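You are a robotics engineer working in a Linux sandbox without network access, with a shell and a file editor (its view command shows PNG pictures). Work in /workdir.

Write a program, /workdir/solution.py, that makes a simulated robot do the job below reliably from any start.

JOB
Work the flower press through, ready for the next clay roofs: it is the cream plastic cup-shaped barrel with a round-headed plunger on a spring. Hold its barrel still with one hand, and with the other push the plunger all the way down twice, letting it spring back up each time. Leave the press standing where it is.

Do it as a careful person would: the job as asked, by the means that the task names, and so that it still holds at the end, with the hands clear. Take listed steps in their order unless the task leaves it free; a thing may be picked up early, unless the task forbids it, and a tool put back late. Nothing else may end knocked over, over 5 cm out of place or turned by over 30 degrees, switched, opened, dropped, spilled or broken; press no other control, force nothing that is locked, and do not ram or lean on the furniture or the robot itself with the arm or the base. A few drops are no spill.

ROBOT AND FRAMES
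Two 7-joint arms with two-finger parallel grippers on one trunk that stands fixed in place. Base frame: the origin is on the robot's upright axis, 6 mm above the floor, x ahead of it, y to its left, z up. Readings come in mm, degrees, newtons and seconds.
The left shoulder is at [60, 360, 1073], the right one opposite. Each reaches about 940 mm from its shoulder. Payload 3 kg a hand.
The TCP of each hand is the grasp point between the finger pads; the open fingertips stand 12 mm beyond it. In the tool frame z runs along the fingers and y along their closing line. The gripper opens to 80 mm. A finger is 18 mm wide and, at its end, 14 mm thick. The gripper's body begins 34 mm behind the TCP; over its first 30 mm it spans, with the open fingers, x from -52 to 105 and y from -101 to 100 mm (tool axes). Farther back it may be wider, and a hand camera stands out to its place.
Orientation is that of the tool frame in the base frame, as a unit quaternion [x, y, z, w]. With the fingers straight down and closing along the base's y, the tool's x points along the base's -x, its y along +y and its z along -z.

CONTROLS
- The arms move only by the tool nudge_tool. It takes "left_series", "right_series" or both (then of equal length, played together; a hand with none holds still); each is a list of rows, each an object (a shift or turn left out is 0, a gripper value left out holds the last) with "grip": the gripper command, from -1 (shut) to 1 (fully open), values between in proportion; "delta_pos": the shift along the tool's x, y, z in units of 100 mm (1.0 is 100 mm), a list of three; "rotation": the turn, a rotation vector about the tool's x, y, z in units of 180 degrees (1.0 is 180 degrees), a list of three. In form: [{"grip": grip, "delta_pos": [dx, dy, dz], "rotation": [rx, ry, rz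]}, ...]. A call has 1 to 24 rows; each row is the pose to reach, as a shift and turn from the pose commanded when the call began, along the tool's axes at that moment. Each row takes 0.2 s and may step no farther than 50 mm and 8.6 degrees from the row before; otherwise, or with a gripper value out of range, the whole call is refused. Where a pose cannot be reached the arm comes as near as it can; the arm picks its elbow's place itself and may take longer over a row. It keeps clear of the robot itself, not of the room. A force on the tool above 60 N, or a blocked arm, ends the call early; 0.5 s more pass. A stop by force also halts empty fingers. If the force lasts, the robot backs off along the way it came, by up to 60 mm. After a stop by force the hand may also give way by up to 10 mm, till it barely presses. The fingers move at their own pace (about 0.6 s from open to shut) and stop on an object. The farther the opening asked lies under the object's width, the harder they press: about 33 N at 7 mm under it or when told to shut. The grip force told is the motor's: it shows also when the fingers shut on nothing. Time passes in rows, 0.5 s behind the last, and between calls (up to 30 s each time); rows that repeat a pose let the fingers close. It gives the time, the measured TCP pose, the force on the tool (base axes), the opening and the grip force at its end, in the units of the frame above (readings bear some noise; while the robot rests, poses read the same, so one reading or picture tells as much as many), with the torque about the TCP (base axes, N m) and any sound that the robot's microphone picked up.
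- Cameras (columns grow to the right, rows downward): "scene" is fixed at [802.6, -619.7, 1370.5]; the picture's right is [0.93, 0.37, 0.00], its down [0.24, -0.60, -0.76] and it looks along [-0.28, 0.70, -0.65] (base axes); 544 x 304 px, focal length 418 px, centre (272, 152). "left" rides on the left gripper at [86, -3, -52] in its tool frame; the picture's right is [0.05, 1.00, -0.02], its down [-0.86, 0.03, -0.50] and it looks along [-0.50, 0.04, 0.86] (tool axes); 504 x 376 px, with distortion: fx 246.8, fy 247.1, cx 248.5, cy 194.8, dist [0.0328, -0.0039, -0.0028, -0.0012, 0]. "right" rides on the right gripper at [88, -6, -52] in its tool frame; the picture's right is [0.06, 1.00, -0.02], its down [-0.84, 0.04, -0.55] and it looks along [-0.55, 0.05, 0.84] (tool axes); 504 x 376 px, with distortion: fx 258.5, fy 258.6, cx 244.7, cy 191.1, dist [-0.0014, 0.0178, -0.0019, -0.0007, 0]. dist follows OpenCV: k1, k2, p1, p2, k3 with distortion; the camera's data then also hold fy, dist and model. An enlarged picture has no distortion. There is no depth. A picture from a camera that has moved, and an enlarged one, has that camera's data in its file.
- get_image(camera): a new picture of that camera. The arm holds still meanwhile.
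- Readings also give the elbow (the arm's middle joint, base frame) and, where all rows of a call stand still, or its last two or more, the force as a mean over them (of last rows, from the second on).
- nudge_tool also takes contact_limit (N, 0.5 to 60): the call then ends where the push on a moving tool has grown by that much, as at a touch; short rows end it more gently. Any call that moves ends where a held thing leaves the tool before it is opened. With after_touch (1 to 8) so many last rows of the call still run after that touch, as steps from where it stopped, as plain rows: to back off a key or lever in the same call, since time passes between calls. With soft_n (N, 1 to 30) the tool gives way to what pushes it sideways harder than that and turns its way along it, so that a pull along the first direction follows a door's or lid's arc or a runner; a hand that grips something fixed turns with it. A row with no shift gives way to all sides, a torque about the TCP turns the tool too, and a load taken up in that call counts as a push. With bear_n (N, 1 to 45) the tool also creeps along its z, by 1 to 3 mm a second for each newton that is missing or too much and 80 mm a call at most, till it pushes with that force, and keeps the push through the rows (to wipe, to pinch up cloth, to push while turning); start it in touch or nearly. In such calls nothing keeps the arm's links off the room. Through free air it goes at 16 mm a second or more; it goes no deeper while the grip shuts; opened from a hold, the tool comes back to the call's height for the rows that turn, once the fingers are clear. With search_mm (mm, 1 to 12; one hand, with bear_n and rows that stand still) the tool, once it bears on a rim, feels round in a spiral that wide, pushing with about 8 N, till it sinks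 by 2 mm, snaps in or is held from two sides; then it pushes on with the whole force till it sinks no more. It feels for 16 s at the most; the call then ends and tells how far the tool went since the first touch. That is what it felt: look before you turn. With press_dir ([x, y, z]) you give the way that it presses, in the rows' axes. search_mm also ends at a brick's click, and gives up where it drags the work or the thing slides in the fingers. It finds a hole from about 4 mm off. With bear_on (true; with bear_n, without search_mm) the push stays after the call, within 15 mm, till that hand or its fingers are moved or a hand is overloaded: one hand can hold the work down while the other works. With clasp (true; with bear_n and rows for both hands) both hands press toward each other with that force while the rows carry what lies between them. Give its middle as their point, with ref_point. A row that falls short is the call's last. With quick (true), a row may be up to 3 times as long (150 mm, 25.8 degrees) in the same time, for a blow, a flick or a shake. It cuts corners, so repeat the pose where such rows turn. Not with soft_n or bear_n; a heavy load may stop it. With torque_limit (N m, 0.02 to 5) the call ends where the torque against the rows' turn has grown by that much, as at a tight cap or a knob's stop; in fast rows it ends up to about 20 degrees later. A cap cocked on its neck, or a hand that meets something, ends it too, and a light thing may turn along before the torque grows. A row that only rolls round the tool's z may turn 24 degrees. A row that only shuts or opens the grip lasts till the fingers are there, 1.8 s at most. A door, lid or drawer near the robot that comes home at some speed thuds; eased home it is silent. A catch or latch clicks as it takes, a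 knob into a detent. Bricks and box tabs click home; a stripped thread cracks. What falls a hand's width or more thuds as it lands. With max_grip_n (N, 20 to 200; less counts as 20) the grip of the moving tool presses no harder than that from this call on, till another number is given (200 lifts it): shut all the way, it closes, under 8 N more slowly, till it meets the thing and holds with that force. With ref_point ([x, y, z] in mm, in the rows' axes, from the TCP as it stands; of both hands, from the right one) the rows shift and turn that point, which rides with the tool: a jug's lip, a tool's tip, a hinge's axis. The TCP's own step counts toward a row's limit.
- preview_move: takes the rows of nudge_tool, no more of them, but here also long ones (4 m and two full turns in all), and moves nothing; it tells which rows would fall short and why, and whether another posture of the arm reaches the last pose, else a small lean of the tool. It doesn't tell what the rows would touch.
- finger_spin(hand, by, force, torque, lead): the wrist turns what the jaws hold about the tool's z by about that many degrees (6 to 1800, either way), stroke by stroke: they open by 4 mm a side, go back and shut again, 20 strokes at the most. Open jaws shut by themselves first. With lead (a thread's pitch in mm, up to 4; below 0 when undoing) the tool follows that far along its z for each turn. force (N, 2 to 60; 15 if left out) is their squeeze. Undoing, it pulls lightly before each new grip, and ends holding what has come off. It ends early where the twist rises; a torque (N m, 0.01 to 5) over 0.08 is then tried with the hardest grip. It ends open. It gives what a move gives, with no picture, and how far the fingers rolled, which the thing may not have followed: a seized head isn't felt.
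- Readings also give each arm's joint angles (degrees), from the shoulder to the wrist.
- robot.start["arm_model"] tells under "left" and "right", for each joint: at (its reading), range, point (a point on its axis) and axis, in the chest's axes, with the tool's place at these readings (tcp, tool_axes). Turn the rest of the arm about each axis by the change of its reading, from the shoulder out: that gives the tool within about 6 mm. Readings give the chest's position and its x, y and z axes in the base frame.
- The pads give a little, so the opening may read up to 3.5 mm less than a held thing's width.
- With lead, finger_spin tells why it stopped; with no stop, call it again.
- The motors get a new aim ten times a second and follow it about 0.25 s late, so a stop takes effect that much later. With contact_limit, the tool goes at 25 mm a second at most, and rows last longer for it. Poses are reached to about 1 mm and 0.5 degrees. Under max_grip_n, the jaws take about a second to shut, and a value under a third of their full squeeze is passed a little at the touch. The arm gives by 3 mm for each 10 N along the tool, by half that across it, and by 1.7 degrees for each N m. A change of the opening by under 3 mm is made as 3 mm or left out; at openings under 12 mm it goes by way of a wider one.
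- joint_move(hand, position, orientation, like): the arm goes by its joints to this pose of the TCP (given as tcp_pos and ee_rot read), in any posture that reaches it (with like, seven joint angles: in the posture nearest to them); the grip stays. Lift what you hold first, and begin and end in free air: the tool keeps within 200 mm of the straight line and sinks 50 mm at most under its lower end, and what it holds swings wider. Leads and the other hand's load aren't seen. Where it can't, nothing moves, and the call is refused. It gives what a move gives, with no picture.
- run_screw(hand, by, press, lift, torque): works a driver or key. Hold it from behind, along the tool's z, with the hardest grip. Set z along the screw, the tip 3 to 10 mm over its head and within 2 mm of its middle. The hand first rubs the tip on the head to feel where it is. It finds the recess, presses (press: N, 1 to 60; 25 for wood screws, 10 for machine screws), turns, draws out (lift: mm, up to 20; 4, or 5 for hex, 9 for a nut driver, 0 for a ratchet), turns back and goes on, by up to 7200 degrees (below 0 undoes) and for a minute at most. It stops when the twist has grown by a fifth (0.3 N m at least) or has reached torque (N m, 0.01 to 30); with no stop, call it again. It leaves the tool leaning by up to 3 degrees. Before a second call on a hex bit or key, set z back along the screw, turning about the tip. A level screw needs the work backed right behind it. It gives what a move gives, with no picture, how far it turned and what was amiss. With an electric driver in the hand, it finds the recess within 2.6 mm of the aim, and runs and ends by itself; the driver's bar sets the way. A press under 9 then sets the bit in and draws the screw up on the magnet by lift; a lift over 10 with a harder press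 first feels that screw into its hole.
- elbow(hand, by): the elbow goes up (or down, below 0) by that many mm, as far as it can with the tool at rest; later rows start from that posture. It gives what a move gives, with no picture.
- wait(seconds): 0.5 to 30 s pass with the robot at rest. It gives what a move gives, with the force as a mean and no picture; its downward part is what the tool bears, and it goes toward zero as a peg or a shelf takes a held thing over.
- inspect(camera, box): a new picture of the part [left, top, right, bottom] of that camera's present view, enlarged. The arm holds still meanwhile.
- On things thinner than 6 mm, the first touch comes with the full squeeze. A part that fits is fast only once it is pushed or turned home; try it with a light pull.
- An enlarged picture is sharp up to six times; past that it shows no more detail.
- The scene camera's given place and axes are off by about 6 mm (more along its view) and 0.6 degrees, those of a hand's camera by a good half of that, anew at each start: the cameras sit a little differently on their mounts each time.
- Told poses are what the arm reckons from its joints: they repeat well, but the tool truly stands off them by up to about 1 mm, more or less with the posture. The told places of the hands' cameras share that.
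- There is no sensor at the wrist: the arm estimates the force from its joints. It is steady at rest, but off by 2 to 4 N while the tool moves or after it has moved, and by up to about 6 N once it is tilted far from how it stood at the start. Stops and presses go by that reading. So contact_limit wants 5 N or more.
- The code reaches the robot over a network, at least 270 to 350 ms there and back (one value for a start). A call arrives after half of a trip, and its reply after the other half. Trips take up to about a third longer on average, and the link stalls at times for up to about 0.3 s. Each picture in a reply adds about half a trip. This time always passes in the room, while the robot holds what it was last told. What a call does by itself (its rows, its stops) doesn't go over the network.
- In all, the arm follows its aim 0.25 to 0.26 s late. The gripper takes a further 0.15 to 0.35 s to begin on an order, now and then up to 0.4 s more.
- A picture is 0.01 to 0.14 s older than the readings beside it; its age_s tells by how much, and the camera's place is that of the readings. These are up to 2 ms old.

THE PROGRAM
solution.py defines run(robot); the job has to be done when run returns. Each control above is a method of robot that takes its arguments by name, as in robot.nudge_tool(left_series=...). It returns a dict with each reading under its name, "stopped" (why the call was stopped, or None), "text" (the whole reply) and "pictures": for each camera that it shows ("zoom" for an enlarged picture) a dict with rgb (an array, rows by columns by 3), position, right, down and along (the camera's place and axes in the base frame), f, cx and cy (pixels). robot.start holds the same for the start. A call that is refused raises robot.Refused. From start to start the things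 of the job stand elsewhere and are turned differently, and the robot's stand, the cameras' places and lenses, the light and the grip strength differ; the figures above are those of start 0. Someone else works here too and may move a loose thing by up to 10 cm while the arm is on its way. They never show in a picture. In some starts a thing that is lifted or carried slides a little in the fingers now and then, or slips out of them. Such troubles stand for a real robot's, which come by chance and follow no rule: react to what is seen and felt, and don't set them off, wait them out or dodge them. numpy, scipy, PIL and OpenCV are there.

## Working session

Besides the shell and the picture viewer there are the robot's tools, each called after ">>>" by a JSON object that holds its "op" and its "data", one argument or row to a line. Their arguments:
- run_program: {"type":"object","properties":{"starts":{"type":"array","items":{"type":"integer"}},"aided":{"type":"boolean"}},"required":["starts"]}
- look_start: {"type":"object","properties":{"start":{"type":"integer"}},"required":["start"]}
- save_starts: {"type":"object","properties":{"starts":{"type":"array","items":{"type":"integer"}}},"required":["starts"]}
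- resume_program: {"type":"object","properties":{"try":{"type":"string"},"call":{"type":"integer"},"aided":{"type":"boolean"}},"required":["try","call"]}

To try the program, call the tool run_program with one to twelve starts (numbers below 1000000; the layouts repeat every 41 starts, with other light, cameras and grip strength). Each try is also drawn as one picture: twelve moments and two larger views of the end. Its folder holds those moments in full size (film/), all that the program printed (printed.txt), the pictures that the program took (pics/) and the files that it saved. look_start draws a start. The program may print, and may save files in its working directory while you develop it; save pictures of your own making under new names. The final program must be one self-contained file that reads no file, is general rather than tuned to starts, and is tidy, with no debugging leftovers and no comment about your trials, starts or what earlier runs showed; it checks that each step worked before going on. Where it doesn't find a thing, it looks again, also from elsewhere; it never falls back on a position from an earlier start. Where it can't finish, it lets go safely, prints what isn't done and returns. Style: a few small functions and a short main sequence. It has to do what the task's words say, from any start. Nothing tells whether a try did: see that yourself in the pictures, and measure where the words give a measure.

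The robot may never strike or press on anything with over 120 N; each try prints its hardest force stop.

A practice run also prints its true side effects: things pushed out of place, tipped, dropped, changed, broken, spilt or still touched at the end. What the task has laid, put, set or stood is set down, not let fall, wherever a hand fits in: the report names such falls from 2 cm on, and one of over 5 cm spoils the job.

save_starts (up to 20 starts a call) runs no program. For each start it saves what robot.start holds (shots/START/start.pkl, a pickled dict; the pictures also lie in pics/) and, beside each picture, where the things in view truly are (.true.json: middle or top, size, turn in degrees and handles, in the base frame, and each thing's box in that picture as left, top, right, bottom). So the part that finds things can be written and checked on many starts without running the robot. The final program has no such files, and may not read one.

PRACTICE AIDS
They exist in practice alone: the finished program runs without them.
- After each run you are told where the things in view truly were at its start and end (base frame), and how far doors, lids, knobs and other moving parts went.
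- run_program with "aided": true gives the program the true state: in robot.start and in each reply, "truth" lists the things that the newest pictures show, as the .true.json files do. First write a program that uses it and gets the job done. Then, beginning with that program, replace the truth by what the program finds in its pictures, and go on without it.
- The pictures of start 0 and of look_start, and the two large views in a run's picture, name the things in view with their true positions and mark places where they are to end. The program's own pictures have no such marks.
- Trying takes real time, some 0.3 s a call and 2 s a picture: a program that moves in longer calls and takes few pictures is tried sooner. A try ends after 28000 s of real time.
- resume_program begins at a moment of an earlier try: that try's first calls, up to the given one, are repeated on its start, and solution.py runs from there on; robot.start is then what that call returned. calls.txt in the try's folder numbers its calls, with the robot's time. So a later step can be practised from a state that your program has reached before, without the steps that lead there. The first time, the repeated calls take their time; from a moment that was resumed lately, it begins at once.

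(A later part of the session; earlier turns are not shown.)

```bash
cd /workdir && cat solution.py && ls && cat log.sh dev.py e2.py
```

```text
"""Work the flower press: one hand holds its barrel, the other pushes its plunger down twice.

Lengths are in mm, angles in degrees, forces in N. "head" is the middle of the
top of the plunger's head, at rest, in the base frame.
"""
from collections import namedtuple

import cv2
import numpy as np
from scipy import ndimage
from scipy.spatial.transform import Rotation

UP = np.array([0.0, 0.0, 1.0])
INWARD = {"right": 1, "left": -1}

# The press; drops are measured down from the top of the head.
HEAD_RADIUS, HEAD_THICK = 18.4, 8.5
BARREL_RADIUS, BORE_RADIUS = 27.7, 22.5
RIM_DROP, FOOT_DROP = 70.0, 123.0
STROKES, MIN_STROKE, MAX_STROKE = 2, 21.0, 40.0

# Where it is looked for, and how well its outline has to fit.
SEARCH_XS, SEARCH_YS = np.arange(400.0, 1050.0), np.arange(-550.0, 550.0)
HEAD_HEIGHTS = (700.0, 950.0)
LOOKOUTS = ((720, 0, 900), (680, 220, 900), (680, -220, 900))
MIN_MATCH = 0.38

# The holding hand lies nearly level, so that its camera clears the head and
# its underside clears the table. The pushing hand slants in from the other side.
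HOLD_PITCH, PUSH_PITCH, SPREAD = 12.0, 35.0, 130.0
SIDE_POSTURE = (20, 65, 0, 70, 100, 35, 45)
STAND_OFF, HOVER = 75.0, 18.0
GRIP_FORCE, TOUCH_FORCE, STOP_FORCE, MAX_PUSH = 20.0, 10.0, 8.0, 52.0

Plan = namedtuple("Plan", "holder pusher headings")
Sighting = namedtuple("Sighting", "hand view head")


class Failed(Exception):
    """A step did not work."""


# ---------------------------------------------------------------- geometry

def unit(v):
    return v / np.linalg.norm(v)


def turn(rotvec):
    return cv2.Rodrigues(np.asarray(rotvec, float))[0]


def rotvec(rot):
    return Rotation.from_matrix(rot).as_rotvec()


def tool_axes(heading, pitch, roll=0.0):
    """The tool pointing along heading and pitch below level; its camera is on top at roll 0."""
    return Rotation.from_euler("ZYZ", [heading, 90 + pitch, 180 + roll], degrees=True).as_matrix()


def hold_pose(head, heading, back=0.0):
    """The pads across the barrel just under its rim, or drawn back from there."""
    rot = tool_axes(heading, HOLD_PITCH)
    return head - (RIM_DROP + 4) * UP - (4 + back) * rot[:, 2], rot


def push_pose(head, heading, above=0.0):
    """The lower edge of the shut fingertips on the head, a little short of its middle."""
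    rot = tool_axes(heading, PUSH_PITCH)
    return head + above * UP - 6 * tool_axes(heading, 0)[:, 2] - rot @ [-9, 0, 12], rot


def watch_pose(head, heading, roll=0.0):
    """Clear of the press and pointing at its head."""
    rot = tool_axes(heading, PUSH_PITCH, roll)
    return head - 120 * rot[:, 2], rot


def high_pose(head, heading):
    """High enough over the press for the arm to change its posture."""
    return head + 165 * UP - 160 * tool_axes(heading, 0)[:, 2], tool_axes(heading, 45)


# ---------------------------------------------------------------- vision

class View:
    """An undistorted picture with its camera, log brightness and edge directions."""

    def __init__(self, pic):
        self.eye = np.array(pic["position"], float)
        self.axes = np.array([pic["right"], pic["down"], pic["along"]], float)
        self.lens = np.array([[pic["f"], 0, pic["cx"]], [0, pic.get("fy", pic["f"]), pic["cy"]], [0, 0, 1]])
        rgb = cv2.undistort(pic["rgb"].astype(np.float32), self.lens, np.array(pic.get("dist", [0.0] * 5)))
        self.grey = np.log(rgb.mean(2) + 8)
        self.colour = cv2.GaussianBlur(np.log(rgb + 8), (0, 0), 0.8)
        slope = cv2.Sobel(self.colour, -1, 1, 0) + 1j * cv2.Sobel(self.colour, -1, 0, 1)
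        power = ndimage.gaussian_filter((abs(slope) ** 2).sum(2), 0.7)
        self.edges = ndimage.gaussian_filter((slope ** 2).sum(2), 0.7) / (power + 2 * np.median(power) + 1e-6)

    def pixel(self, points):
        p = (points - self.eye) @ self.axes.T @ self.lens.T
        return p[..., :2] / np.maximum(p[..., 2:], 1e-3)

    def from_above(self, image, xs, ys, z):
        """The image as it falls on the level plane at height z."""
        grid = np.stack(np.broadcast_arrays(xs[:, None], ys[None], z), -1)
        where = self.pixel(grid).astype(np.float32)
        return cv2.remap(image, where, None, cv2.INTER_LINEAR, borderValue=(np.nan,) * 3)


def disc(width):
    return cv2.getStructuringElement(cv2.MORPH_ELLIPSE, (width, width))


def dark_holes(view, xs, ys, z, count=12):
    """Lone dark spots of the size of the hole in the head, if they lay at height z; clearest first."""
    top = cv2.GaussianBlur(np.nan_to_num(view.from_above(view.grey, xs, ys, z)), (0, 0), 1.2)
    dark = cv2.morphologyEx(top, cv2.MORPH_BLACKHAT, disc(17))
    ring = disc(21) - np.pad(disc(17), 2)
    lone = np.pad((dark - 1.5 * cv2.dilate(dark, ring))[10:-10, 10:-10], 10)
    peaks = np.argwhere((lone == cv2.dilate(lone, disc(15))) & (lone > 0.1))
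    for i, j in sorted(peaks, key=lambda p: -lone[tuple(p)])[:count]:
        di, dj = ndimage.center_of_mass(np.maximum(dark[i - 7:i + 8, j - 7:j + 8] - dark[i, j] / 2, 0))
        yield np.array([xs[i] + di - 7, ys[j] + dj - 7, z])


def outline_match(view, head):
    """How well (up to 1) the picture's edges follow an upright press with this head."""
    toward = np.arctan2(*(view.eye - head)[1::-1])

    def curve(radius, drop, start, end, n):
        a = toward + np.radians(np.linspace(start, end, n))
        return head + np.stack(np.broadcast_arrays(radius * np.cos(a), radius * np.sin(a), -drop), -1)

    wall = np.linspace(RIM_DROP + 4, FOOT_DROP - 4, 13)
    fits = []
    for points in (curve(HEAD_RADIUS, 1.5, 90, 270, 17), curve(HEAD_RADIUS, HEAD_THICK - 1, -90, 90, 17),
                   curve(BORE_RADIUS, RIM_DROP, -130, 130, 25), curve(BARREL_RADIUS, FOOT_DROP, -90, 90, 15),
                   curve(BARREL_RADIUS, wall, 90, 90, 13), curve(BARREL_RADIUS, wall, -90, -90, 13)):
        p = view.pixel(points) @ [1, 1j]
        middle = (p[1:] + p[:-1]) / 2
        edge = ndimage.map_coordinates(view.edges, [middle.imag, middle.real], order=1)
        fits.extend(-(edge * np.exp(-2j * np.angle(np.diff(p)))).real)
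    return np.mean(fits)


def spot_press(view):
    """(match, head) of the best fit in one view; the distance follows from the press's size."""
    lowest, highest = (max(view.eye[2] - z, 80) for z in HEAD_HEIGHTS)
    heads = [view.eye + (hole - view.eye) * scale
             for drop in np.exp(np.arange(np.log(highest), np.log(lowest) + 0.1, 0.2))
             for hole in dark_holes(view, SEARCH_XS, SEARCH_YS, view.eye[2] - drop)
             for scale in np.linspace(0.88, 1.12, 13)]
    return max(((outline_match(view, head), head) for head in heads), key=lambda fit: fit[0], default=(0, None))


def triangulate(sightings):
    """The point where the lines of sight meet, allowing each hand camera a small shift on its mount."""
    rows, sums = [np.c_[np.zeros((4, 3)), 0.1 * np.eye(4)]], [np.zeros(4)]
    for hand, view, head in sightings:
        ray = unit(head - view.eye)
        across = np.eye(3) - np.outer(ray, ray)
        mounts = [-view.axes[:2].T * (hand == other) for other in INWARD]
        rows.append(across @ np.hstack([np.eye(3), *mounts]))
        sums.append(across @ view.eye)
    fit, miss = np.linalg.lstsq(np.vstack(rows), np.concatenate(sums), rcond=None)[:2]
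    dbg("DBG tri", fit.round(1), miss.round(2))
    if miss[0] > 3:
        raise Failed("the views of the press disagree")
    return fit[:3]


def find_clutter(views, head):
    """Where no view shows bare table, as offsets from the press: (all such spots, those of bulky things)."""
    near = np.arange(-300.0, 301.0, 2)
    offsets = np.stack(np.meshgrid(near, near, indexing="ij"), -1)
    radius = np.linalg.norm(offsets, axis=2)
    bare = radius < 55
    for view in views:
        top = view.from_above(view.colour, head[0] + near, head[1] + near, head[2] - FOOT_DROP)
        top = cv2.GaussianBlur(top - np.nanmedian(top[radius < 150], axis=0), (0, 0), 1)
        light = top.mean(2)
        plain = (np.ptp(top, axis=2) < 0.12) & (abs(light) < 0.5) & (np.hypot(*np.gradient(light)) < 0.035)
        bare |= ndimage.binary_opening(plain, disc(11))
    parts = ndimage.label(bare)[0]
    around = cv2.findNonZero(np.uint8(parts == parts[radius == 0]))
    table = cv2.fillConvexPoly(np.zeros(bare.shape, np.uint8), cv2.convexHull(around), 1)
    things = ndimage.binary_erosion(table, disc(15)) & ~bare
    return offsets[things], offsets[ndimage.binary_opening(things, disc(15))]


# ---------------------------------------------------------------- the arms

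class Arms:
    """The robot with its latest readings, moved by poses in the base frame."""

    def __init__(self, robot):
        self.robot, self.now = robot, robot.start

    def pose(self, hand):
        return np.array(self.now[hand + "_tcp_pos"]), Rotation.from_quat(self.now[hand + "_ee_rot"]).as_matrix()

    def view(self, camera):
        return View(self.robot.get_image(camera=camera)["pictures"][camera])

    def call(self, control, **options):
        try:
            self.now = control(**options)
        except self.robot.Refused as refusal:
            raise Failed(f"a move was refused: {refusal}") from refusal
        dbg("DBG", self.now["time"], *[(self.now[h + "_tcp_pos"], self.now[h + "_force"], [round(q) for q in self.now[h + "_joint angles"]]) for h in INWARD])
        if self.now["stopped"]:
            raise Failed(f"a move was stopped: {self.now['stopped']}")

    def grip(self, hand, opening):
        self.call(self.robot.nudge_tool, max_grip_n=GRIP_FORCE, **{hand + "_series": [{"grip": opening}]})

    def glide(self, goals, step=25.0, **options):
        """Move the hands in goals together, each in a straight line to its pose."""
        moves = {}
        for hand, (pos, rot) in goals.items():
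            here, axes = self.pose(hand)
            moves[hand] = axes.T @ (pos - here), np.degrees(rotvec(axes.T @ rot))
        steps = max(max(np.linalg.norm(shift) / step, np.linalg.norm(spin) / 7) for shift, spin in moves.values())
        parts = np.linspace(0, 1, min(int(steps) + 2, 25))[1:]
        for hand, (shift, spin) in moves.items():
            options[hand + "_series"] = [{"delta_pos": (shift * part / 100).tolist(),
                                          "rotation": (spin * part / 180).tolist()} for part in parts]
        self.call(self.robot.nudge_tool, **options)

    def shift(self, hand, by, **options):
        pos, rot = self.pose(hand)
        self.glide({hand: (pos + by, rot)}, **options)

    def creep(self, hand, pose):
        """Go slowly to pose, stopping at a touch, and check that the hand got there."""
        self.glide({hand: pose}, step=10.0, contact_limit=TOUCH_FORCE)
        pos, rot = self.pose(hand)
        if np.linalg.norm(pos - pose[0]) > 4 or np.degrees(np.linalg.norm(rotvec(rot.T @ pose[1]))) > 3:
            raise Failed(f"the {hand} hand fell short of its place")

    def gather(self, point):
        """Bring both hands by their joints to look down on point, the one that makes room first."""
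        goals = {hand: high_pose(point, 60 * side) for hand, side in INWARD.items()}
        for hand in sorted(goals, key=lambda h: INWARD[h] * (goals[h][0] - self.pose(h)[0])[1]):
            pos, rot = goals[hand]
            self.call(self.robot.joint_move, hand=hand, position=pos.tolist(),
                      orientation=Rotation.from_matrix(rot).as_quat().tolist(), like=list(SIDE_POSTURE))


# ---------------------------------------------------------------- planning

def arm_chain(start, hand, joints):
    """The tool's pose and each joint's point and axis at these joint angles."""
    model = start["arm_model"][hand]
    rot, origin = np.array(start["chest axes"]).T, np.array(start["chest position"])
    points, axes = [], []
    for angle, point, axis in zip(np.radians(joints - model["at"]), model["point"], np.array(model["axis"])):
        points.append(origin + rot @ point)
        axes.append(rot @ axis)
        rot = rot @ turn(angle * axis)
        origin = points[-1] - rot @ point
    return origin + rot @ model["tcp"], rot @ np.array(model["tool_axes"]).T, np.array(points), np.array(axes)


def strain(start, hand, poses, table):
    """By how much the arm falls short of these poses, nears its joints' ends or hangs its wrist too low."""
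    low, high = np.array(start["arm_model"][hand]["range"]).T
    joints, worst = np.array(SIDE_POSTURE, float), 0.0
    for goal, goal_rot in poses:
        for _ in range(40):
            pos, rot, points, axes = arm_chain(start, hand, joints)
            error = np.r_[goal - pos, 300 * rotvec(goal_rot @ rot.T)]
            if np.linalg.norm(error) < 0.3:
                break
            jacobian = np.c_[np.cross(axes, pos - points), 300 * axes].T
            step = jacobian.T @ np.linalg.solve(jacobian @ jacobian.T + 2000 * np.eye(6), error)
            joints += np.clip(np.degrees(step), -15, 15)
        wrist = points[5, 2] + min(85 * axes[5, 2], 0)
        worst = max(worst, 3 * np.linalg.norm(error) - 1, *(low + 20 - joints), *(joints - high + 20),
                    (table + 125 - wrist) / 3)
    return worst


def in_the_way(clutter, heading):
    """The area (cm2) of anything under the holder's lowest part and of bulky things under the rest of it."""
    area = 0.0
    for spots, half_width, length in zip(clutter, (35, 125), (130, 250)):
        behind, aside = (spots @ -turn(np.radians(heading) * UP)[:2, :2]).T
        area += 0.04 * np.sum((behind > 20) & (behind < length) & (abs(aside) < half_width))
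    return area


def make_plan(start, head, clutter, tried):
    """Which hand holds and the heading of each: within reach, clear of things, and unlike what has failed."""
    def cost(plan):
        hold, push, table = plan.headings[plan.holder], plan.headings[plan.pusher], head[2] - FOOT_DROP
        holding = watch_pose(head, hold), hold_pose(head, hold, STAND_OFF), hold_pose(head, hold)
        pushing = watch_pose(head, push), push_pose(head, push, -MAX_STROKE)
        effort = strain(start, plan.holder, holding, table) + strain(start, plan.pusher, pushing, table)
        repeats = sum(abs(old.headings[old.holder] - hold) < 10 for old in tried)
        # In this posture the left wrist's housing hangs down and the right one's stands up.
        return 5 * effort + 10 * in_the_way(clutter, hold) + 15 * repeats + abs(hold) + 30 * (plan.holder == "left")

    return min((Plan(holder, pusher, {holder: INWARD[holder] * angle, pusher: INWARD[pusher] * (SPREAD - angle)})
                for holder, pusher in (("right", "left"), ("left", "right")) for angle in range(45, 95, 5)), key=cost)


# ---------------------------------------------------------------- the steps

def find_press(arms):
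    """Roughly where the head is: as seen from where the hands are, else from other places."""
    for lookout in (None, *LOOKOUTS):
        if lookout:
            arms.gather(np.array(lookout))
        match, head = max((spot_press(arms.view(camera)) for camera in ("scene", *INWARD)), key=lambda fit: fit[0])
        dbg("DBG find", match, head)
        if match >= MIN_MATCH:
            return head
    raise Failed("the press was not found")


def sight(arms):
    """The press as each hand's camera sees it now."""
    sightings = []
    for hand in INWARD:
        view = arms.view(hand)
        match, head = spot_press(view)
        dbg("DBG sight", hand, match, head)
        if match < MIN_MATCH:
            raise Failed(f"the {hand} camera does not see the press standing")
        sightings.append(Sighting(hand, view, head))
    return sightings


def measure_press(arms, plan, head):
    """The head, from close by; looking twice, a quarter roll apart, cancels the cameras' mounting errors."""
    sightings = []
    for roll in (-90, 0):
        arms.glide({hand: watch_pose(head, heading, INWARD[hand] * roll) for hand, heading in plan.headings.items()})
        sightings += sight(arms)
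    return triangulate(sightings)


def hole_seen(arms, hand, head):
    """Where this hand's camera sees the head's hole, on the level of the head at rest."""
    near = np.arange(-25.0, 26.0)
    for _ in range(2):
        for hole in dark_holes(arms.view(hand), head[0] + near, head[1] + near, head[2]):
            dbg("DBG hole", hand, (hole - head).round(1))
            return hole
    raise Failed("the plunger's head is not where it was")


def expect_hole(arms, hand, hole, tolerance):
    if np.linalg.norm(hole_seen(arms, hand, hole) - hole) > tolerance:
        raise Failed("the plunger's head is not where it was")


def expect_grip(arms, hand):
    if abs(arms.now[hand + "_gripper_width"] - 2 * BARREL_RADIUS) > 8 or arms.now[hand + "_finger_force"] < 8:
        raise Failed("the barrel is not in the grip")


def grip_barrel(arms, plan, head):
    """Close the holder on the barrel while the other hand watches that the press stays put; return the head."""
    hole = hole_seen(arms, plan.pusher, head)
    for back in (STAND_OFF, 42, 0):
        arms.creep(plan.holder, hold_pose(head, plan.headings[plan.holder], back))
        expect_hole(arms, plan.pusher, hole, 2.0)
    arms.grip(plan.holder, -1)
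    expect_grip(arms, plan.holder)
    return head + hole_seen(arms, plan.pusher, hole) - hole


def let_go(arms, plan, head):
    """Lift the pusher off, open the holder, draw it straight back and lift it too."""
    arms.glide({plan.pusher: high_pose(head, plan.headings[plan.pusher])})
    arms.grip(plan.holder, 1)
    pos, rot = arms.pose(plan.holder)
    too_near = STAND_OFF - np.linalg.norm(head[:2] - pos[:2])
    if too_near > 0:
        arms.shift(plan.holder, -too_near * rot[:, 2], step=10.0)
    arms.glide({plan.holder: high_pose(head, plan.headings[plan.holder])})


def take_hold(arms):
    """Find the press and grip its barrel, starting over if it moves or something is in the way."""
    tried = []
    for _ in range(4):
        plan = None
        try:
            arms.gather(find_press(arms))
            sightings = sight(arms)
            head = triangulate(sightings)
            plan = make_plan(arms.robot.start, head, find_clutter([s.view for s in sightings], head), tried)
            dbg("DBG plan", plan)
            head = measure_press(arms, plan, head)
            return plan, grip_barrel(arms, plan, head)
        except Failed as failure:
            print(f"No hold yet: {failure}.")
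            if plan:
                tried.append(plan)
                let_go(arms, plan, head)
    raise Failed("the barrel could not be gripped")


def push_down(arms, plan, head):
    """Push the plunger to its hard stop, where the force rises and the hand sinks no more; then let it up."""
    hand, heading = plan.pusher, plan.headings[plan.pusher]
    arms.creep(hand, push_pose(head, heading, HOVER))
    rest = push_pose(head, heading)[0][2]
    sent, step, trace = 0.0, HOVER + MIN_STROKE, []
    for _ in range(25):
        arms.shift(hand, -step * UP, step=6.0)
        expect_grip(arms, plan.holder)
        depth, force = rest - arms.pose(hand)[0][2], arms.now[hand + "_force"][2]
        trace.append((depth, force))
        rise = max(force - f for d, f in trace if depth - d < 1.0)
        sent, step = sent + step, 4.0 if force < MAX_PUSH - 10 else 2.0
        if rise > STOP_FORCE or force > MAX_PUSH or depth > MAX_STROKE:
            break
    dbg("DBG stroke", np.round(trace, 1).tolist())
    arms.shift(hand, sent * UP, step=10.0)
    if rise < STOP_FORCE / 2 or not MIN_STROKE < depth < MAX_STROKE:
        raise Failed(f"the plunger did not reach its stop ({depth:.0f} mm down at {force:.0f} N)")
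    print(f"Plunger pushed to its stop: {depth:.0f} mm down at {force:.0f} N.")


def expect_sprung_back(arms, plan, hole):
    """Check that the head is up again, if need be with the pusher out of the light."""
    try:
        expect_hole(arms, plan.holder, hole, 4.0)
    except Failed:
        arms.shift(plan.pusher, 60 * UP)
        expect_hole(arms, plan.holder, hole, 4.0)


def expect_in_place(arms, head):
    if np.linalg.norm(triangulate(sight(arms)) - head) > 20:
        raise Failed("the press does not stand where it stood")


def run(robot):
    arms, strokes = Arms(robot), 0
    try:
        plan, head = take_hold(arms)
        try:
            hole = hole_seen(arms, plan.holder, head)
            arms.grip(plan.pusher, -1)
            while strokes < STROKES:
                push_down(arms, plan, head)
                expect_sprung_back(arms, plan, hole)
                strokes += 1
        finally:
            let_go(arms, plan, head)
        expect_in_place(arms, head)
        print("Done: the plunger sprang back after both strokes and the press stands where it stood.")
    except Failed as failure:
        print(f"Not done ({strokes} of {STROKES} strokes made): {failure}.")


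def dbg(*a): np.set_printoptions(precision=1, suppress=True); print(*a, file=open("dbg.txt", "a"))
dev.py
e1.py
e2.py
g.py
g2.py
g3.py
geo.py
k2.py
kin.py
log.sh
mont.py
pics
runs
shots
solution.py
start0
t1.py
v1.py
vis.py
#!/bin/bash
# summary of the last N runs
for d in $(ls -d runs/*_start* | tail -$1); do echo "== $d"; grep -vE '^DBG [0-9]|^ *$' $d/dbg.txt | grep -E "${2:-.}" | cut -c1-230; done
import glob,json,re,numpy as np,cv2
from PIL import Image
def load(f):
    p=json.load(open(f[:-4]+'.json')); p['rgb']=np.array(Image.open(f).convert('RGB')); return p
def truth(s):
    t=json.load(open(f'shots/{s}/pics/000_scene.true.json'))['things']
    return np.array(t[0]['centre'][:2]+[(t[0]['foot_top_z'][0]+t[0]['centre'][2]-41.5+t[1]['centre'][2]-87.3)/3+123])
def pics(d,cam): return [f for f in sorted(glob.glob(f'{d}/pics/*_{cam}.png')) if '/000_' not in f]
from dev import *
from solution import *
out=[]
for d in sorted(glob.glob('runs/00[89]_*')):
    s=int(d.split('start')[1]); head=truth(s)
    near=np.arange(-300.,301,2); row=[]; free=0
    for cam in ('left','right'):
        p=load(pics(d,cam)[1]); v=View(p)
        rgb=cv2.undistort(p['rgb'].astype('f4'),v.lens,np.array(p['dist']))
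        top=v.from_above(cv2.GaussianBlur(np.log(rgb+8),(0,0),1.5),head[0]+near,head[1]+near,head[2]-FOOT_DROP)
        ref=np.nanmedian(top[125:200,90:210],axis=(0,1))
        dif=top-ref; lum=dif.mean(2); chroma=np.ptp(dif,axis=2)
        f=(chroma<0.12)&(abs(lum)<0.35)
        free=free|f
        row+=[np.nan_to_num(np.exp(top-ref.mean())*150).clip(0,255)]
    row.append(np.dstack([free*255]*3))
    out.append(cv2.resize(np.hstack([r[::-1,::-1] for r in row]).astype('u1'),None,fx=.72,fy=.72,interpolation=cv2.INTER_AREA))
Image.fromarray(np.vstack([np.hstack(out[i:i+3]) for i in range(0,12,3)])).save('pics/a.png')
```

>>> {"op": "run_program", "data": {
  "starts": [2,3,9,7,15,1,13,11,12,14,16,17]
}}

```text
start 2: the program ran to its end; ended at 83 s after 53 calls; force stops 0; side effects: none; picture: runs/010_start2/film.png
truly, at the start (base frame, mm): flower press middle [736.0, 179.0, 760.0], turned -172.0 degrees; flower press plunger middle [736.0, 179.0, 806.0], slid to -0.0 (shut 0.0, open 33.0); slip brush middle [861.0, -195.0, 723.0], turned -63.0 degrees
truly, at the end (base frame, mm): flower press middle [736.0, 179.0, 760.0], turned -172.0 degrees; flower press plunger middle [736.0, 179.0, 806.0], slid to -0.0 (shut 0.0, open 33.0); rolling pin middle [918.0, 440.0, 744.0], turned -34.0 degrees; slip brush middle [861.0, -195.0, 723.0], turned -63.0 degrees; table sponge middle [986.0, -30.0, 735.0]
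truly, parts that move: flower press plunger slides from 0 (shut) to 33 (open) mm: -0 at the start, -0 to 26.9 on the way, -0 at the end
Plunger pushed to its stop: 27 mm down at 47 N.
Plunger pushed to its stop: 27 mm down at 44 N.
Done: the plunger sprang back after both strokes and the press stands where it stood.

start 3: the program ran to its end; ended at 84 s after 52 calls; force stops 0; side effects: none; picture: runs/010_start3/film.png
truly, at the start (base frame, mm): flower press middle [627.0, -154.0, 751.0], turned 111.0 degrees; flower press plunger middle [627.0, -154.0, 797.0], slid to -0.0 (shut 0.0, open 33.0); rolling pin middle [882.0, 168.0, 735.0], turned -94.0 degrees; slip brush middle [769.0, -321.0, 714.0], turned -122.0 degrees
truly, at the end (base frame, mm): flower press middle [628.0, -155.0, 751.0], turned 111.0 degrees; flower press plunger middle [628.0, -155.0, 797.0], slid to -0.0 (shut 0.0, open 33.0); slip brush middle [769.0, -321.0, 714.0], turned -122.0 degrees; rolling pin middle [882.0, 168.0, 735.0], turned -94.0 degrees
truly, parts that move: flower press plunger slides from 0 (shut) to 33 (open) mm: -0 at the start, -0 to 26.9 on the way, -0 at the end
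Plunger pushed to its stop: 27 mm down at 38 N.
Plunger pushed to its stop: 27 mm down at 36 N.
Done: the plunger sprang back after both strokes and the press stands where it stood.

start 9: the program ran to its end; ended at 83 s after 48 calls; force stops 0; side effects: none; picture: runs/010_start9/film.png
truly, at the start (base frame, mm): flower press middle [748.0, 175.0, 745.0], turned 97.0 degrees; flower press plunger middle [748.0, 175.0, 791.0], slid to -0.0 (shut 0.0, open 33.0)
truly, at the end (base frame, mm): flower press middle [748.0, 175.0, 745.0], turned 97.0 degrees; flower press plunger middle [748.0, 175.0, 791.0], slid to -0.0 (shut 0.0, open 33.0); rolling pin middle [924.0, 386.0, 729.0], turned -136.0 degrees; table sponge middle [954.0, -38.0, 720.0]; slip brush middle [889.0, -173.0, 709.0], turned -84.0 degrees
truly, parts that move: flower press plunger slides from 0 (shut) to 33 (open) mm: -0 at the start, -0 to 26.9 on the way, -0 at the end
Plunger pushed to its stop: 26 mm down at 27 N.
Plunger pushed to its stop: 26 mm down at 29 N.
Done: the plunger sprang back after both strokes and the press stands where it stood.

start 7: the program ran to its end; ended at 87 s after 52 calls; force stops 0; side effects: none; picture: runs/010_start7/film.png
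truly, at the start (base frame, mm): flower press middle [773.0, -192.0, 749.0], turned 150.0 degrees; flower press plunger middle [773.0, -192.0, 795.0], slid to -0.0 (shut 0.0, open 33.0); slip brush middle [854.0, -260.0, 713.0], turned -72.0 degrees
truly, at the end (base frame, mm): flower press middle [773.0, -193.0, 749.0], turned 150.0 degrees; flower press plunger middle [773.0, -193.0, 795.0], slid to -0.0 (shut 0.0, open 33.0); slip brush middle [854.0, -260.0, 713.0], turned -72.0 degrees; table sponge middle [923.0, -171.0, 724.0]; water bowl middle [973.0, -309.0, 740.0], turned -68.0 degrees; wooden modelling tool middle [958.0, -480.0, 713.0], turned -30.0 degrees; toothbrush middle [1034.0, -173.0, 716.0], turned -71.0 degrees
truly, parts that move: flower press plunger slides from 0 (shut) to 33 (open) mm: -0 at the start, -0 to 26.9 on the way, -0 at the end
Plunger pushed to its stop: 28 mm down at 29 N.
Plunger pushed to its stop: 27 mm down at 27 N.
Done: the plunger sprang back after both strokes and the press stands where it stood.

start 15: the program ran to its end; ended at 86 s after 54 calls; force stops 0; side effects: none; picture: runs/010_start15/film.png
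truly, at the start (base frame, mm): flower press middle [814.0, 117.0, 748.0], turned -99.0 degrees; flower press plunger middle [814.0, 117.0, 794.0], slid to -0.0 (shut 0.0, open 33.0); slip brush middle [812.0, -135.0, 711.0], turned -102.0 degrees
truly, at the end (base frame, mm): flower press middle [824.0, 106.0, 748.0], turned -100.0 degrees; flower press plunger middle [824.0, 106.0, 794.0], slid to -0.0 (shut 0.0, open 33.0); rolling pin middle [873.0, 337.0, 734.0], turned -38.0 degrees; slip brush middle [812.0, -135.0, 711.0], turned -102.0 degrees; table sponge middle [942.0, -14.0, 723.0]; clay ball middle [1030.0, 145.0, 720.0]; clay ball middle [1038.0, 80.0, 721.0]; water bowl middle [964.0, -202.0, 742.0], turned -54.0 degrees; toothbrush middle [1021.0, -32.0, 714.0], turned -71.0 degrees; clay ball middle [1101.0, 133.0, 721.0]
truly, parts that move: flower press plunger slides from 0 (shut) to 33 (open) mm: -0 at the start, -0 to 26.9 on the way, -0 at the end
Plunger pushed to its stop: 27 mm down at 44 N.
Plunger pushed to its stop: 27 mm down at 42 N.
Done: the plunger sprang back after both strokes and the press stands where it stood.

start 1: the program ran to its end; ended at 79 s after 48 calls; force stops 0; side effects: none; picture: runs/010_start1/film.png
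truly, at the start (base frame, mm): flower press middle [609.0, 277.0, 742.0], turned 99.0 degrees; flower press plunger middle [609.0, 277.0, 788.0], slid to -0.0 (shut 0.0, open 33.0)
truly, at the end (base frame, mm): flower press middle [609.0, 277.0, 742.0], turned 99.0 degrees; flower press plunger middle [609.0, 277.0, 788.0], slid to -0.0 (shut 0.0, open 33.0); rolling pin middle [781.0, 393.0, 728.0], turned -112.0 degrees
truly, parts that move: flower press plunger slides from 0 (shut) to 33 (open) mm: -0 at the start, -0 to 26.9 on the way, -0 at the end
Plunger pushed to its stop: 27 mm down at 23 N.
Plunger pushed to its stop: 27 mm down at 22 N.
Done: the plunger sprang back after both strokes and the press stands where it stood.

start 13: the program ran to its end; ended at 83 s after 52 calls; force stops 0; side effects: none; picture: runs/010_start13/film.png
truly, at the start (base frame, mm): flower press middle [839.0, 5.0, 742.0], turned 12.0 degrees; flower press plunger middle [839.0, 5.0, 787.0], slid to -0.0 (shut 0.0, open 33.0); slip brush middle [835.0, -191.0, 705.0], turned -94.0 degrees
truly, at the end (base frame, mm): flower press middle [839.0, 5.0, 742.0], turned 12.0 degrees; flower press plunger middle [839.0, 5.0, 787.0], slid to -0.0 (shut 0.0, open 33.0); slip brush middle [835.0, -191.0, 705.0], turned -94.0 degrees; rolling pin middle [989.0, 330.0, 728.0], turned -136.0 degrees; table sponge middle [973.0, -96.0, 716.0]; clay ball middle [1083.0, 82.0, 714.0]; water bowl middle [1003.0, -271.0, 734.0], turned -76.0 degrees; clay ball middle [1087.0, 17.0, 714.0]; toothbrush middle [1074.0, -159.0, 708.0], turned -74.0 degrees; clay ball middle [1153.0, 66.0, 714.0]
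truly, parts that move: flower press plunger slides from 0 (shut) to 33 (open) mm: -0 at the start, -0 to 26.9 on the way, -0 at the end
Plunger pushed to its stop: 27 mm down at 30 N.
Plunger pushed to its stop: 27 mm down at 30 N.
Done: the plunger sprang back after both strokes and the press stands where it stood.

start 11: the program ran to its end; ended at 92 s after 59 calls; force stops 0; side effects: none; picture: runs/010_start11/film.png
truly, at the start (base frame, mm): flower press middle [736.0, 19.0, 756.0], turned -173.0 degrees; flower press plunger middle [736.0, 19.0, 802.0], slid to -0.0 (shut 0.0, open 33.0); slip brush middle [811.0, -245.0, 720.0], turned -94.0 degrees; water bowl middle [916.0, -283.0, 749.0], turned -119.0 degrees
truly, at the end (base frame, mm): flower press middle [737.0, 19.0, 756.0], turned -173.0 degrees; flower press plunger middle [737.0, 19.0, 802.0], slid to -0.0 (shut 0.0, open 33.0); rolling pin middle [916.0, 258.0, 744.0], turned -36.0 degrees; slip brush middle [811.0, -245.0, 720.0], turned -94.0 degrees; table sponge middle [915.0, -95.0, 731.0]; water bowl middle [916.0, -283.0, 749.0], turned -119.0 degrees; clay ball middle [1035.0, 68.0, 729.0]
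truly, parts that move: flower press plunger slides from 0 (shut) to 33 (open) mm: -0 at the start, -0 to 26.9 on the way, -0 at the end
Plunger pushed to its stop: 27 mm down at 46 N.
Plunger pushed to its stop: 27 mm down at 46 N.
Done: the plunger sprang back after both strokes and the press stands where it stood.

start 12: the program ran to its end; ended at 87 s after 53 calls; force stops 0; side effects: none; picture: runs/010_start12/film.png
truly, at the start (base frame, mm): flower press middle [635.0, -35.0, 751.0], turned 164.0 degrees; flower press plunger middle [635.0, -35.0, 797.0], slid to -0.0 (shut 0.0, open 33.0); slip brush middle [776.0, -332.0, 714.0], turned -75.0 degrees
truly, at the end (base frame, mm): flower press middle [637.0, -35.0, 751.0], turned 164.0 degrees; flower press plunger middle [637.0, -35.0, 797.0], slid to -0.0 (shut 0.0, open 33.0); slip brush middle [776.0, -332.0, 714.0], turned -75.0 degrees; table sponge middle [866.0, -176.0, 726.0]
truly, parts that move: flower press plunger slides from 0 (shut) to 33 (open) mm: -0 at the start, -0 to 26.9 on the way, -0 at the end
Plunger pushed to its stop: 26 mm down at 42 N.
Plunger pushed to its stop: 26 mm down at 49 N.
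Done: the plunger sprang back after both strokes and the press stands where it stood.

start 14: the program ran to its end; ended at 82 s after 51 calls; force stops 0; side effects: none; picture: runs/010_start14/film.png
truly, at the start (base frame, mm): flower press middle [616.0, -76.0, 752.0], turned 26.0 degrees; flower press plunger middle [616.0, -76.0, 798.0], slid to -0.0 (shut 0.0, open 33.0); rolling pin middle [893.0, 301.0, 737.0], turned -71.0 degrees
truly, at the end (base frame, mm): flower press middle [616.0, -76.0, 752.0], turned 26.0 degrees; flower press plunger middle [616.0, -76.0, 798.0], slid to -0.0 (shut 0.0, open 33.0); slip brush middle [802.0, -189.0, 716.0], turned -93.0 degrees
truly, parts that move: flower press plunger slides from 0 (shut) to 33 (open) mm: -0 at the start, -0 to 26.9 on the way, -0 at the end
Plunger pushed to its stop: 27 mm down at 35 N.
Plunger pushed to its stop: 27 mm down at 40 N.
Done: the plunger sprang back after both strokes and the press stands where it stood.

start 16: the program ran to its end; ended at 79 s after 48 calls; force stops 0; side effects: none; picture: runs/010_start16/film.png
truly, at the start (base frame, mm): flower press middle [637.0, 166.0, 758.0], turned 118.0 degrees; flower press plunger middle [637.0, 166.0, 804.0], slid to -0.0 (shut 0.0, open 33.0); slip brush middle [837.0, -210.0, 722.0], turned -88.0 degrees; table sponge middle [924.0, -93.0, 733.0]; rolling pin middle [838.0, 388.0, 745.0], turned -75.0 degrees
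truly, at the end (base frame, mm): flower press middle [636.0, 166.0, 758.0], turned 118.0 degrees; flower press plunger middle [636.0, 166.0, 804.0], slid to -0.0 (shut 0.0, open 33.0); rolling pin middle [838.0, 388.0, 745.0], turned -75.0 degrees
truly, parts that move: flower press plunger slides from 0 (shut) to 33 (open) mm: -0 at the start, -0 to 26.9 on the way, -0 at the end
Plunger pushed to its stop: 27 mm down at 31 N.
Plunger pushed to its stop: 27 mm down at 33 N.
Done: the plunger sprang back after both strokes and the press stands where it stood.

start 17: the program ran to its end; ended at 92 s after 56 calls; force stops 0; side effects: none; picture: runs/010_start17/film.png
truly, at the start (base frame, mm): flower press middle [684.0, -29.0, 745.0], turned 163.0 degrees; flower press plunger middle [684.0, -29.0, 791.0], slid to -0.0 (shut 0.0, open 33.0)
truly, at the end (base frame, mm): flower press middle [685.0, -30.0, 745.0], turned 164.0 degrees; flower press plunger middle [685.0, -30.0, 791.0], slid to -0.0 (shut 0.0, open 33.0); rolling pin middle [829.0, 353.0, 732.0], turned -87.0 degrees; slip brush middle [871.0, -218.0, 708.0], turned -109.0 degrees
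truly, parts that move: flower press plunger slides from 0 (shut) to 33 (open) mm: -0 at the start, -0 to 26.9 on the way, -0 at the end
Plunger pushed to its stop: 27 mm down at 50 N.
Plunger pushed to its stop: 27 mm down at 48 N.
Done: the plunger sprang back after both strokes and the press stands where it stood.
```

```bash
cd /workdir && cat runs/010_start15/dbg.txt | cut -c1-260; cat runs/010_start15/calls.txt | cut -c1-120 | head -60
```

```text
DBG find 0.6647923709613003 [826.2 113.2 844.8]
DBG 5.7 ([562.2, -148.1, 1026.3], [0.3, 0.4, 0.2], [18, 2, 5, 123, 0, 55, 23]) ([746.6, 251.4, 1009.5], [-0.9, 0.8, -0.6], [34, 25, -36, 106, 75, 52, 75])
DBG 8.7 ([745.9, -24.9, 1009.6], [2.3, 1.0, 2.9], [58, 38, -44, 94, 84, 45, 90]) ([746.3, 251.8, 1009.7], [-0.1, 0.8, 0.3], [34, 25, -35, 106, 75, 52, 75])
DBG sight right 0.5834373192649862 [810.8 119.2 835.4]
DBG sight left 0.6570050728005352 [817.9 112.8 820.9]
DBG tri [812.7 118.9 836.4   1.8  -1.    1.8   1. ] [0.1]
DBG plan Plan(holder='right', pusher='left', headings={'right': 45, 'left': -85.0})
DBG 15.1 ([743.6, 49.0, 905.6], [3.5, 1.1, 4.4], [62, 53, -38, 87, 121, 26, -13]) ([803.7, 216.5, 904.5], [-0.2, 2.8, 3.7], [16, 52, -23, 75, 78, 77, -31])
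DBG sight right 0.7084812909152273 [806.8 115.9 828.1]
DBG sight left 0.6491759787873277 [815.1 111.8 828.2]
DBG 20.6 ([744.5, 49.5, 905.6], [0.3, 2.5, 4.0], [50, 48, -21, 85, 114, 19, 72]) ([804.1, 217.3, 906.0], [0.5, 2.7, 1.4], [17, 52, -26, 76, 80, 77, 59])
DBG sight right 0.7025218259881636 [812.4 121.4 831.2]
DBG sight left 0.6126646682586531 [816.  112.6 824.6]
DBG tri [814.  116.4 829.6   4.5   3.1   1.6   1.4] [0.4]
DBG hole left [ 1.7 -1.3  0. ]
DBG 29.8 ([758.5, 61.5, 771.8], [1.7, 5.0, 5.0], [45, 66, -21, 77, 164, 44, 29]) ([804.1, 217.2, 905.7], [0.4, 2.7, 1.6], [17, 52, -26, 76, 80, 77, 59])
DBG hole left [ 0.1 -0.   0. ]
DBG 32.5 ([782.4, 84.1, 765.2], [0.4, 3.6, 5.2], [39, 72, -13, 63, 159, 37, 27]) ([804.2, 217.2, 905.5], [0.4, 2.8, 1.6], [17, 52, -26, 76, 80, 77, 59])
DBG hole left [0.1 0.  0. ]
DBG 35.4 ([809.0, 111.6, 758.1], [2.0, 5.4, 5.9], [37, 93, -14, 26, 152, 21, 39]) ([804.0, 217.2, 905.6], [0.6, 3.0, 1.4], [17, 52, -26, 76, 80, 77, 59])
DBG hole left [ 0.1 -0.1  0. ]
DBG 37.9 ([809.1, 111.3, 756.9], [1.0, 5.3, 5.0], [37, 93, -14, 26, 151, 22, 39]) ([804.1, 217.2, 905.6], [0.5, 3.1, 1.4], [17, 52, -26, 76, 80, 77, 59])
DBG hole left [ 0.5 -0.5  0. ]
DBG hole right [-0.9  7.1  0. ]
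DBG 42.1 ([809.1, 111.3, 756.9], [0.9, 5.0, 5.0], [37, 93, -14, 26, 151, 22, 39]) ([804.1, 217.1, 905.6], [0.5, 3.1, 1.4], [17, 52, -26, 76, 80, 77, 59])
DBG 47.0 ([809.1, 111.3, 756.9], [0.5, 5.5, 4.4], [37, 93, -14, 26, 151, 22, 39]) ([813.1, 126.7, 861.5], [-0.3, 3.5, 2.7], [22, 60, -22, 69, 84, 70, 62])
DBG 49.2 ([808.8, 111.1, 756.9], [3.2, 6.7, 4.5], [37, 93, -14, 26, 151, 22, 39]) ([815.0, 126.3, 831.4], [1.0, 3.3, 16.8], [20, 63, -21, 66, 85, 69, 60])
DBG 50.2 ([808.8, 111.0, 756.9], [1.9, 5.6, 4.5], [37, 93, -14, 26, 151, 22, 39]) ([814.8, 126.5, 829.0], [0.7, 2.9, 18.1], [20, 64, -20, 66, 85, 69, 60])
DBG 51.2 ([808.8, 111.0, 756.9], [3.3, 6.2, 4.7], [37, 93, -14, 26, 152, 22, 39]) ([815.5, 125.5, 826.7], [0.9, 3.9, 20.5], [20, 64, -20, 65, 85, 69, 60])
DBG 52.3 ([808.7, 111.0, 756.9], [4.4, 6.8, 4.6], [37, 93, -14, 26, 152, 22, 39]) ([816.1, 125.9, 823.6], [0.0, 3.6, 22.7], [20, 64, -20, 65, 85, 69, 60])
DBG 53.3 ([808.7, 111.0, 756.9], [4.1, 6.5, 4.7], [37, 93, -14, 26, 152, 22, 39]) ([815.8, 126.1, 820.8], [0.0, 3.4, 25.0], [20, 65, -20, 65, 85, 69, 59])
DBG 54.3 ([808.7, 110.9, 756.9], [3.8, 5.9, 4.8], [37, 93, -14, 26, 152, 22, 39]) ([816.7, 126.2, 818.3], [-0.3, 3.5, 28.2], [21, 66, -22, 64, 87, 70, 59])
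DBG 55.3 ([808.6, 110.9, 756.9], [5.4, 6.9, 4.6], [37, 93, -14, 26, 152, 22, 39]) ([817.3, 126.2, 816.8], [-0.6, 2.3, 31.1], [21, 66, -22, 64, 87, 70, 59])
DBG 56.4 ([808.6, 110.9, 756.9], [7.5, 8.1, 4.8], [37, 93, -14, 26, 152, 22, 39]) ([818.1, 125.2, 816.8], [-1.1, 3.3, 37.6], [20, 66, -22, 64, 87, 70, 59])
DBG 57.4 ([808.5, 110.9, 756.9], [9.4, 9.4, 4.6], [37, 93, -14, 26, 152, 22, 39]) ([819.2, 125.4, 816.6], [-1.3, 3.2, 44.3], [20, 66, -22, 63, 87, 70, 59])
DBG stroke [[12.4, 16.8], [14.8, 18.1], [17.1, 20.5], [20.2, 22.7], [23.0, 25.0], [25.5, 28.2], [27.0, 31.1], [27.0, 37.6], [27.2, 44.3]]
DBG 59.8 ([809.2, 111.7, 757.3], [0.6, 5.5, 4.7], [37, 93, -14, 26, 151, 22, 39]) ([815.1, 125.9, 861.5], [1.3, 2.5, 1.0], [21, 60, -22, 68, 84, 70, 62])
DBG hole right [ 0.  -0.1  0. ]
DBG 61.3 ([809.2, 111.6, 757.3], [0.5, 5.3, 4.7], [37, 93, -14, 26, 151, 22, 39]) ([813.2, 125.9, 862.0], [1.9, 2.4, 2.3], [22, 60, -22, 68, 84, 70, 62])
DBG 63.5 ([809.0, 111.4, 757.3], [3.9, 6.8, 4.5], [37, 93, -14, 26, 151, 22, 39]) ([814.7, 126.0, 831.8], [1.0, 2.4, 17.1], [20, 63, -21, 66, 84, 69, 60])
DBG 64.5 ([808.9, 111.3, 757.3], [2.4, 5.5, 4.3], [37, 93, -14, 26, 151, 22, 39]) ([815.5, 125.3, 829.3], [1.2, 1.8, 17.7], [20, 64, -20, 66, 85, 69, 60])
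DBG 65.6 ([808.9, 111.3, 757.3], [2.1, 5.5, 4.6], [37, 93, -14, 26, 152, 22, 39]) ([815.9, 126.0, 826.5], [2.4, 2.6, 20.4], [21, 64, -22, 65, 86, 70, 60])
DBG 66.6 ([808.9, 111.3, 757.3], [2.9, 5.2, 4.5], [37, 93, -14, 26, 152, 22, 39]) ([816.2, 126.0, 824.0], [1.6, 3.4, 22.1], [21, 65, -22, 65, 86, 70, 60])
DBG 67.6 ([808.8, 111.2, 757.3], [3.6, 5.8, 4.7], [37, 93, -14, 26, 152, 22, 39]) ([816.1, 125.7, 821.2], [1.7, 2.7, 24.3], [21, 65, -22, 65, 86, 70, 59])
DBG 68.6 ([808.8, 111.2, 757.3], [3.7, 5.3, 4.8], [37, 93, -14, 26, 152, 22, 39]) ([816.5, 125.8, 818.6], [0.8, 2.4, 27.7], [21, 66, -22, 64, 87, 70, 59])
DBG 69.7 ([808.7, 111.2, 757.3], [4.1, 6.0, 4.6], [37, 93, -14, 26, 152, 22, 39]) ([817.2, 125.5, 816.8], [0.5, 3.0, 30.4], [20, 66, -22, 64, 87, 70, 59])
DBG 70.7 ([808.7, 110.9, 757.3], [7.2, 7.4, 4.7], [37, 93, -14, 26, 152, 22, 39]) ([817.6, 125.1, 816.7], [0.1, 3.5, 37.0], [20, 66, -22, 64, 87, 70, 59])
DBG 71.7 ([808.6, 110.9, 757.3], [8.6, 8.1, 4.5], [37, 93, -14, 26, 152, 22, 39]) ([818.2, 124.7, 816.7], [0.3, 3.9, 41.8], [20, 66, -21, 64, 87, 69, 59])
DBG stroke [[12.0, 17.1], [14.5, 17.7], [17.3, 20.4], [19.8, 22.1], [22.6, 24.3], [25.2, 27.7], [27.0, 30.4], [27.1, 37.0], [27.1, 41.8]]
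DBG 74.1 ([809.0, 111.6, 757.1], [0.9, 4.8, 5.1], [37, 93, -14, 26, 151, 22, 39]) ([814.3, 124.8, 862.0], [0.0, 1.5, 0.6], [21, 60, -22, 68, 84, 70, 62])
DBG hole right [ 0.1 -0.2  0. ]
DBG 77.2 ([809.2, 111.6, 757.0], [0.9, 4.2, 5.4], [37, 93, -15, 26, 152, 22, 39]) ([801.9, 275.7, 994.3], [1.7, 1.2, 1.3], [18, 45, -32, 74, 69, 82, 66])
DBG 78.7 ([809.1, 111.6, 757.0], [0.9, 4.5, 5.3], [37, 93, -15, 26, 152, 22, 39]) ([802.1, 275.7, 994.4], [1.6, 1.3, 1.9], [18, 45, -32, 74, 69, 82, 66])
DBG 81.0 ([761.6, 64.5, 771.2], [1.2, 4.6, 4.3], [16, 67, 18, 72, 149, 34, 4]) ([802.0, 276.2, 994.5], [1.6, 2.2, 1.9], [18, 45, -32, 74, 69, 82, 66])
DBG 83.9 ([701.1, 1.3, 994.3], [1.1, 3.6, 3.7], [-6, 54, 61, 74, 124, -33, 15]) ([802.1, 276.0, 994.6], [1.6, 2.6, 2.5], [19, 46, -34, 74, 70, 82, 66])
DBG sight right 0.6644058538160255 [824.8 112.1 824.7]
DBG sight left 0.5939485665358074 [825.3 101.4 822.9]
DBG tri [822.7 108.3 834.5   1.5  -0.7   1.5   0.7] [0.1]
1 0.2 s get_image
2 0.9 s get_image
3 2.0 s get_image
4 5.7 s joint_move
5 8.7 s joint_move
6 9.0 s get_image
7 10.0 s get_image
8 15.1 s nudge_tool
9 15.4 s get_image
10 16.5 s get_image
11 20.6 s nudge_tool
12 20.9 s get_image
13 22.2 s get_image
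14 23.5 s get_image
15 29.8 s nudge_tool
16 30.1 s get_image
17 32.5 s nudge_tool
18 32.8 s get_image
19 35.4 s nudge_tool
20 35.7 s get_image
21 37.9 s nudge_tool
22 38.2 s get_image
23 38.7 s get_image
24 42.1 s nudge_tool
25 47.0 s nudge_tool
26 49.2 s nudge_tool
27 50.2 s nudge_tool
28 51.2 s nudge_tool
29 52.3 s nudge_tool
30 53.3 s nudge_tool
31 54.3 s nudge_tool
32 55.3 s nudge_tool
33 56.4 s nudge_tool
34 57.4 s nudge_tool
35 59.8 s nudge_tool
36 60.1 s get_image
37 61.3 s nudge_tool
38 63.5 s nudge_tool
39 64.5 s nudge_tool
40 65.6 s nudge_tool
41 66.6 s nudge_tool
42 67.6 s nudge_tool
43 68.6 s nudge_tool
44 69.7 s nudge_tool
45 70.7 s nudge_tool
46 71.7 s nudge_tool
47 74.1 s nudge_tool
48 74.4 s get_image
49 77.2 s nudge_tool
50 78.7 s nudge_tool
51 81.0 s nudge_tool
52 83.9 s nudge_tool
53 84.2 s get_image
54 85.3 s get_image
```

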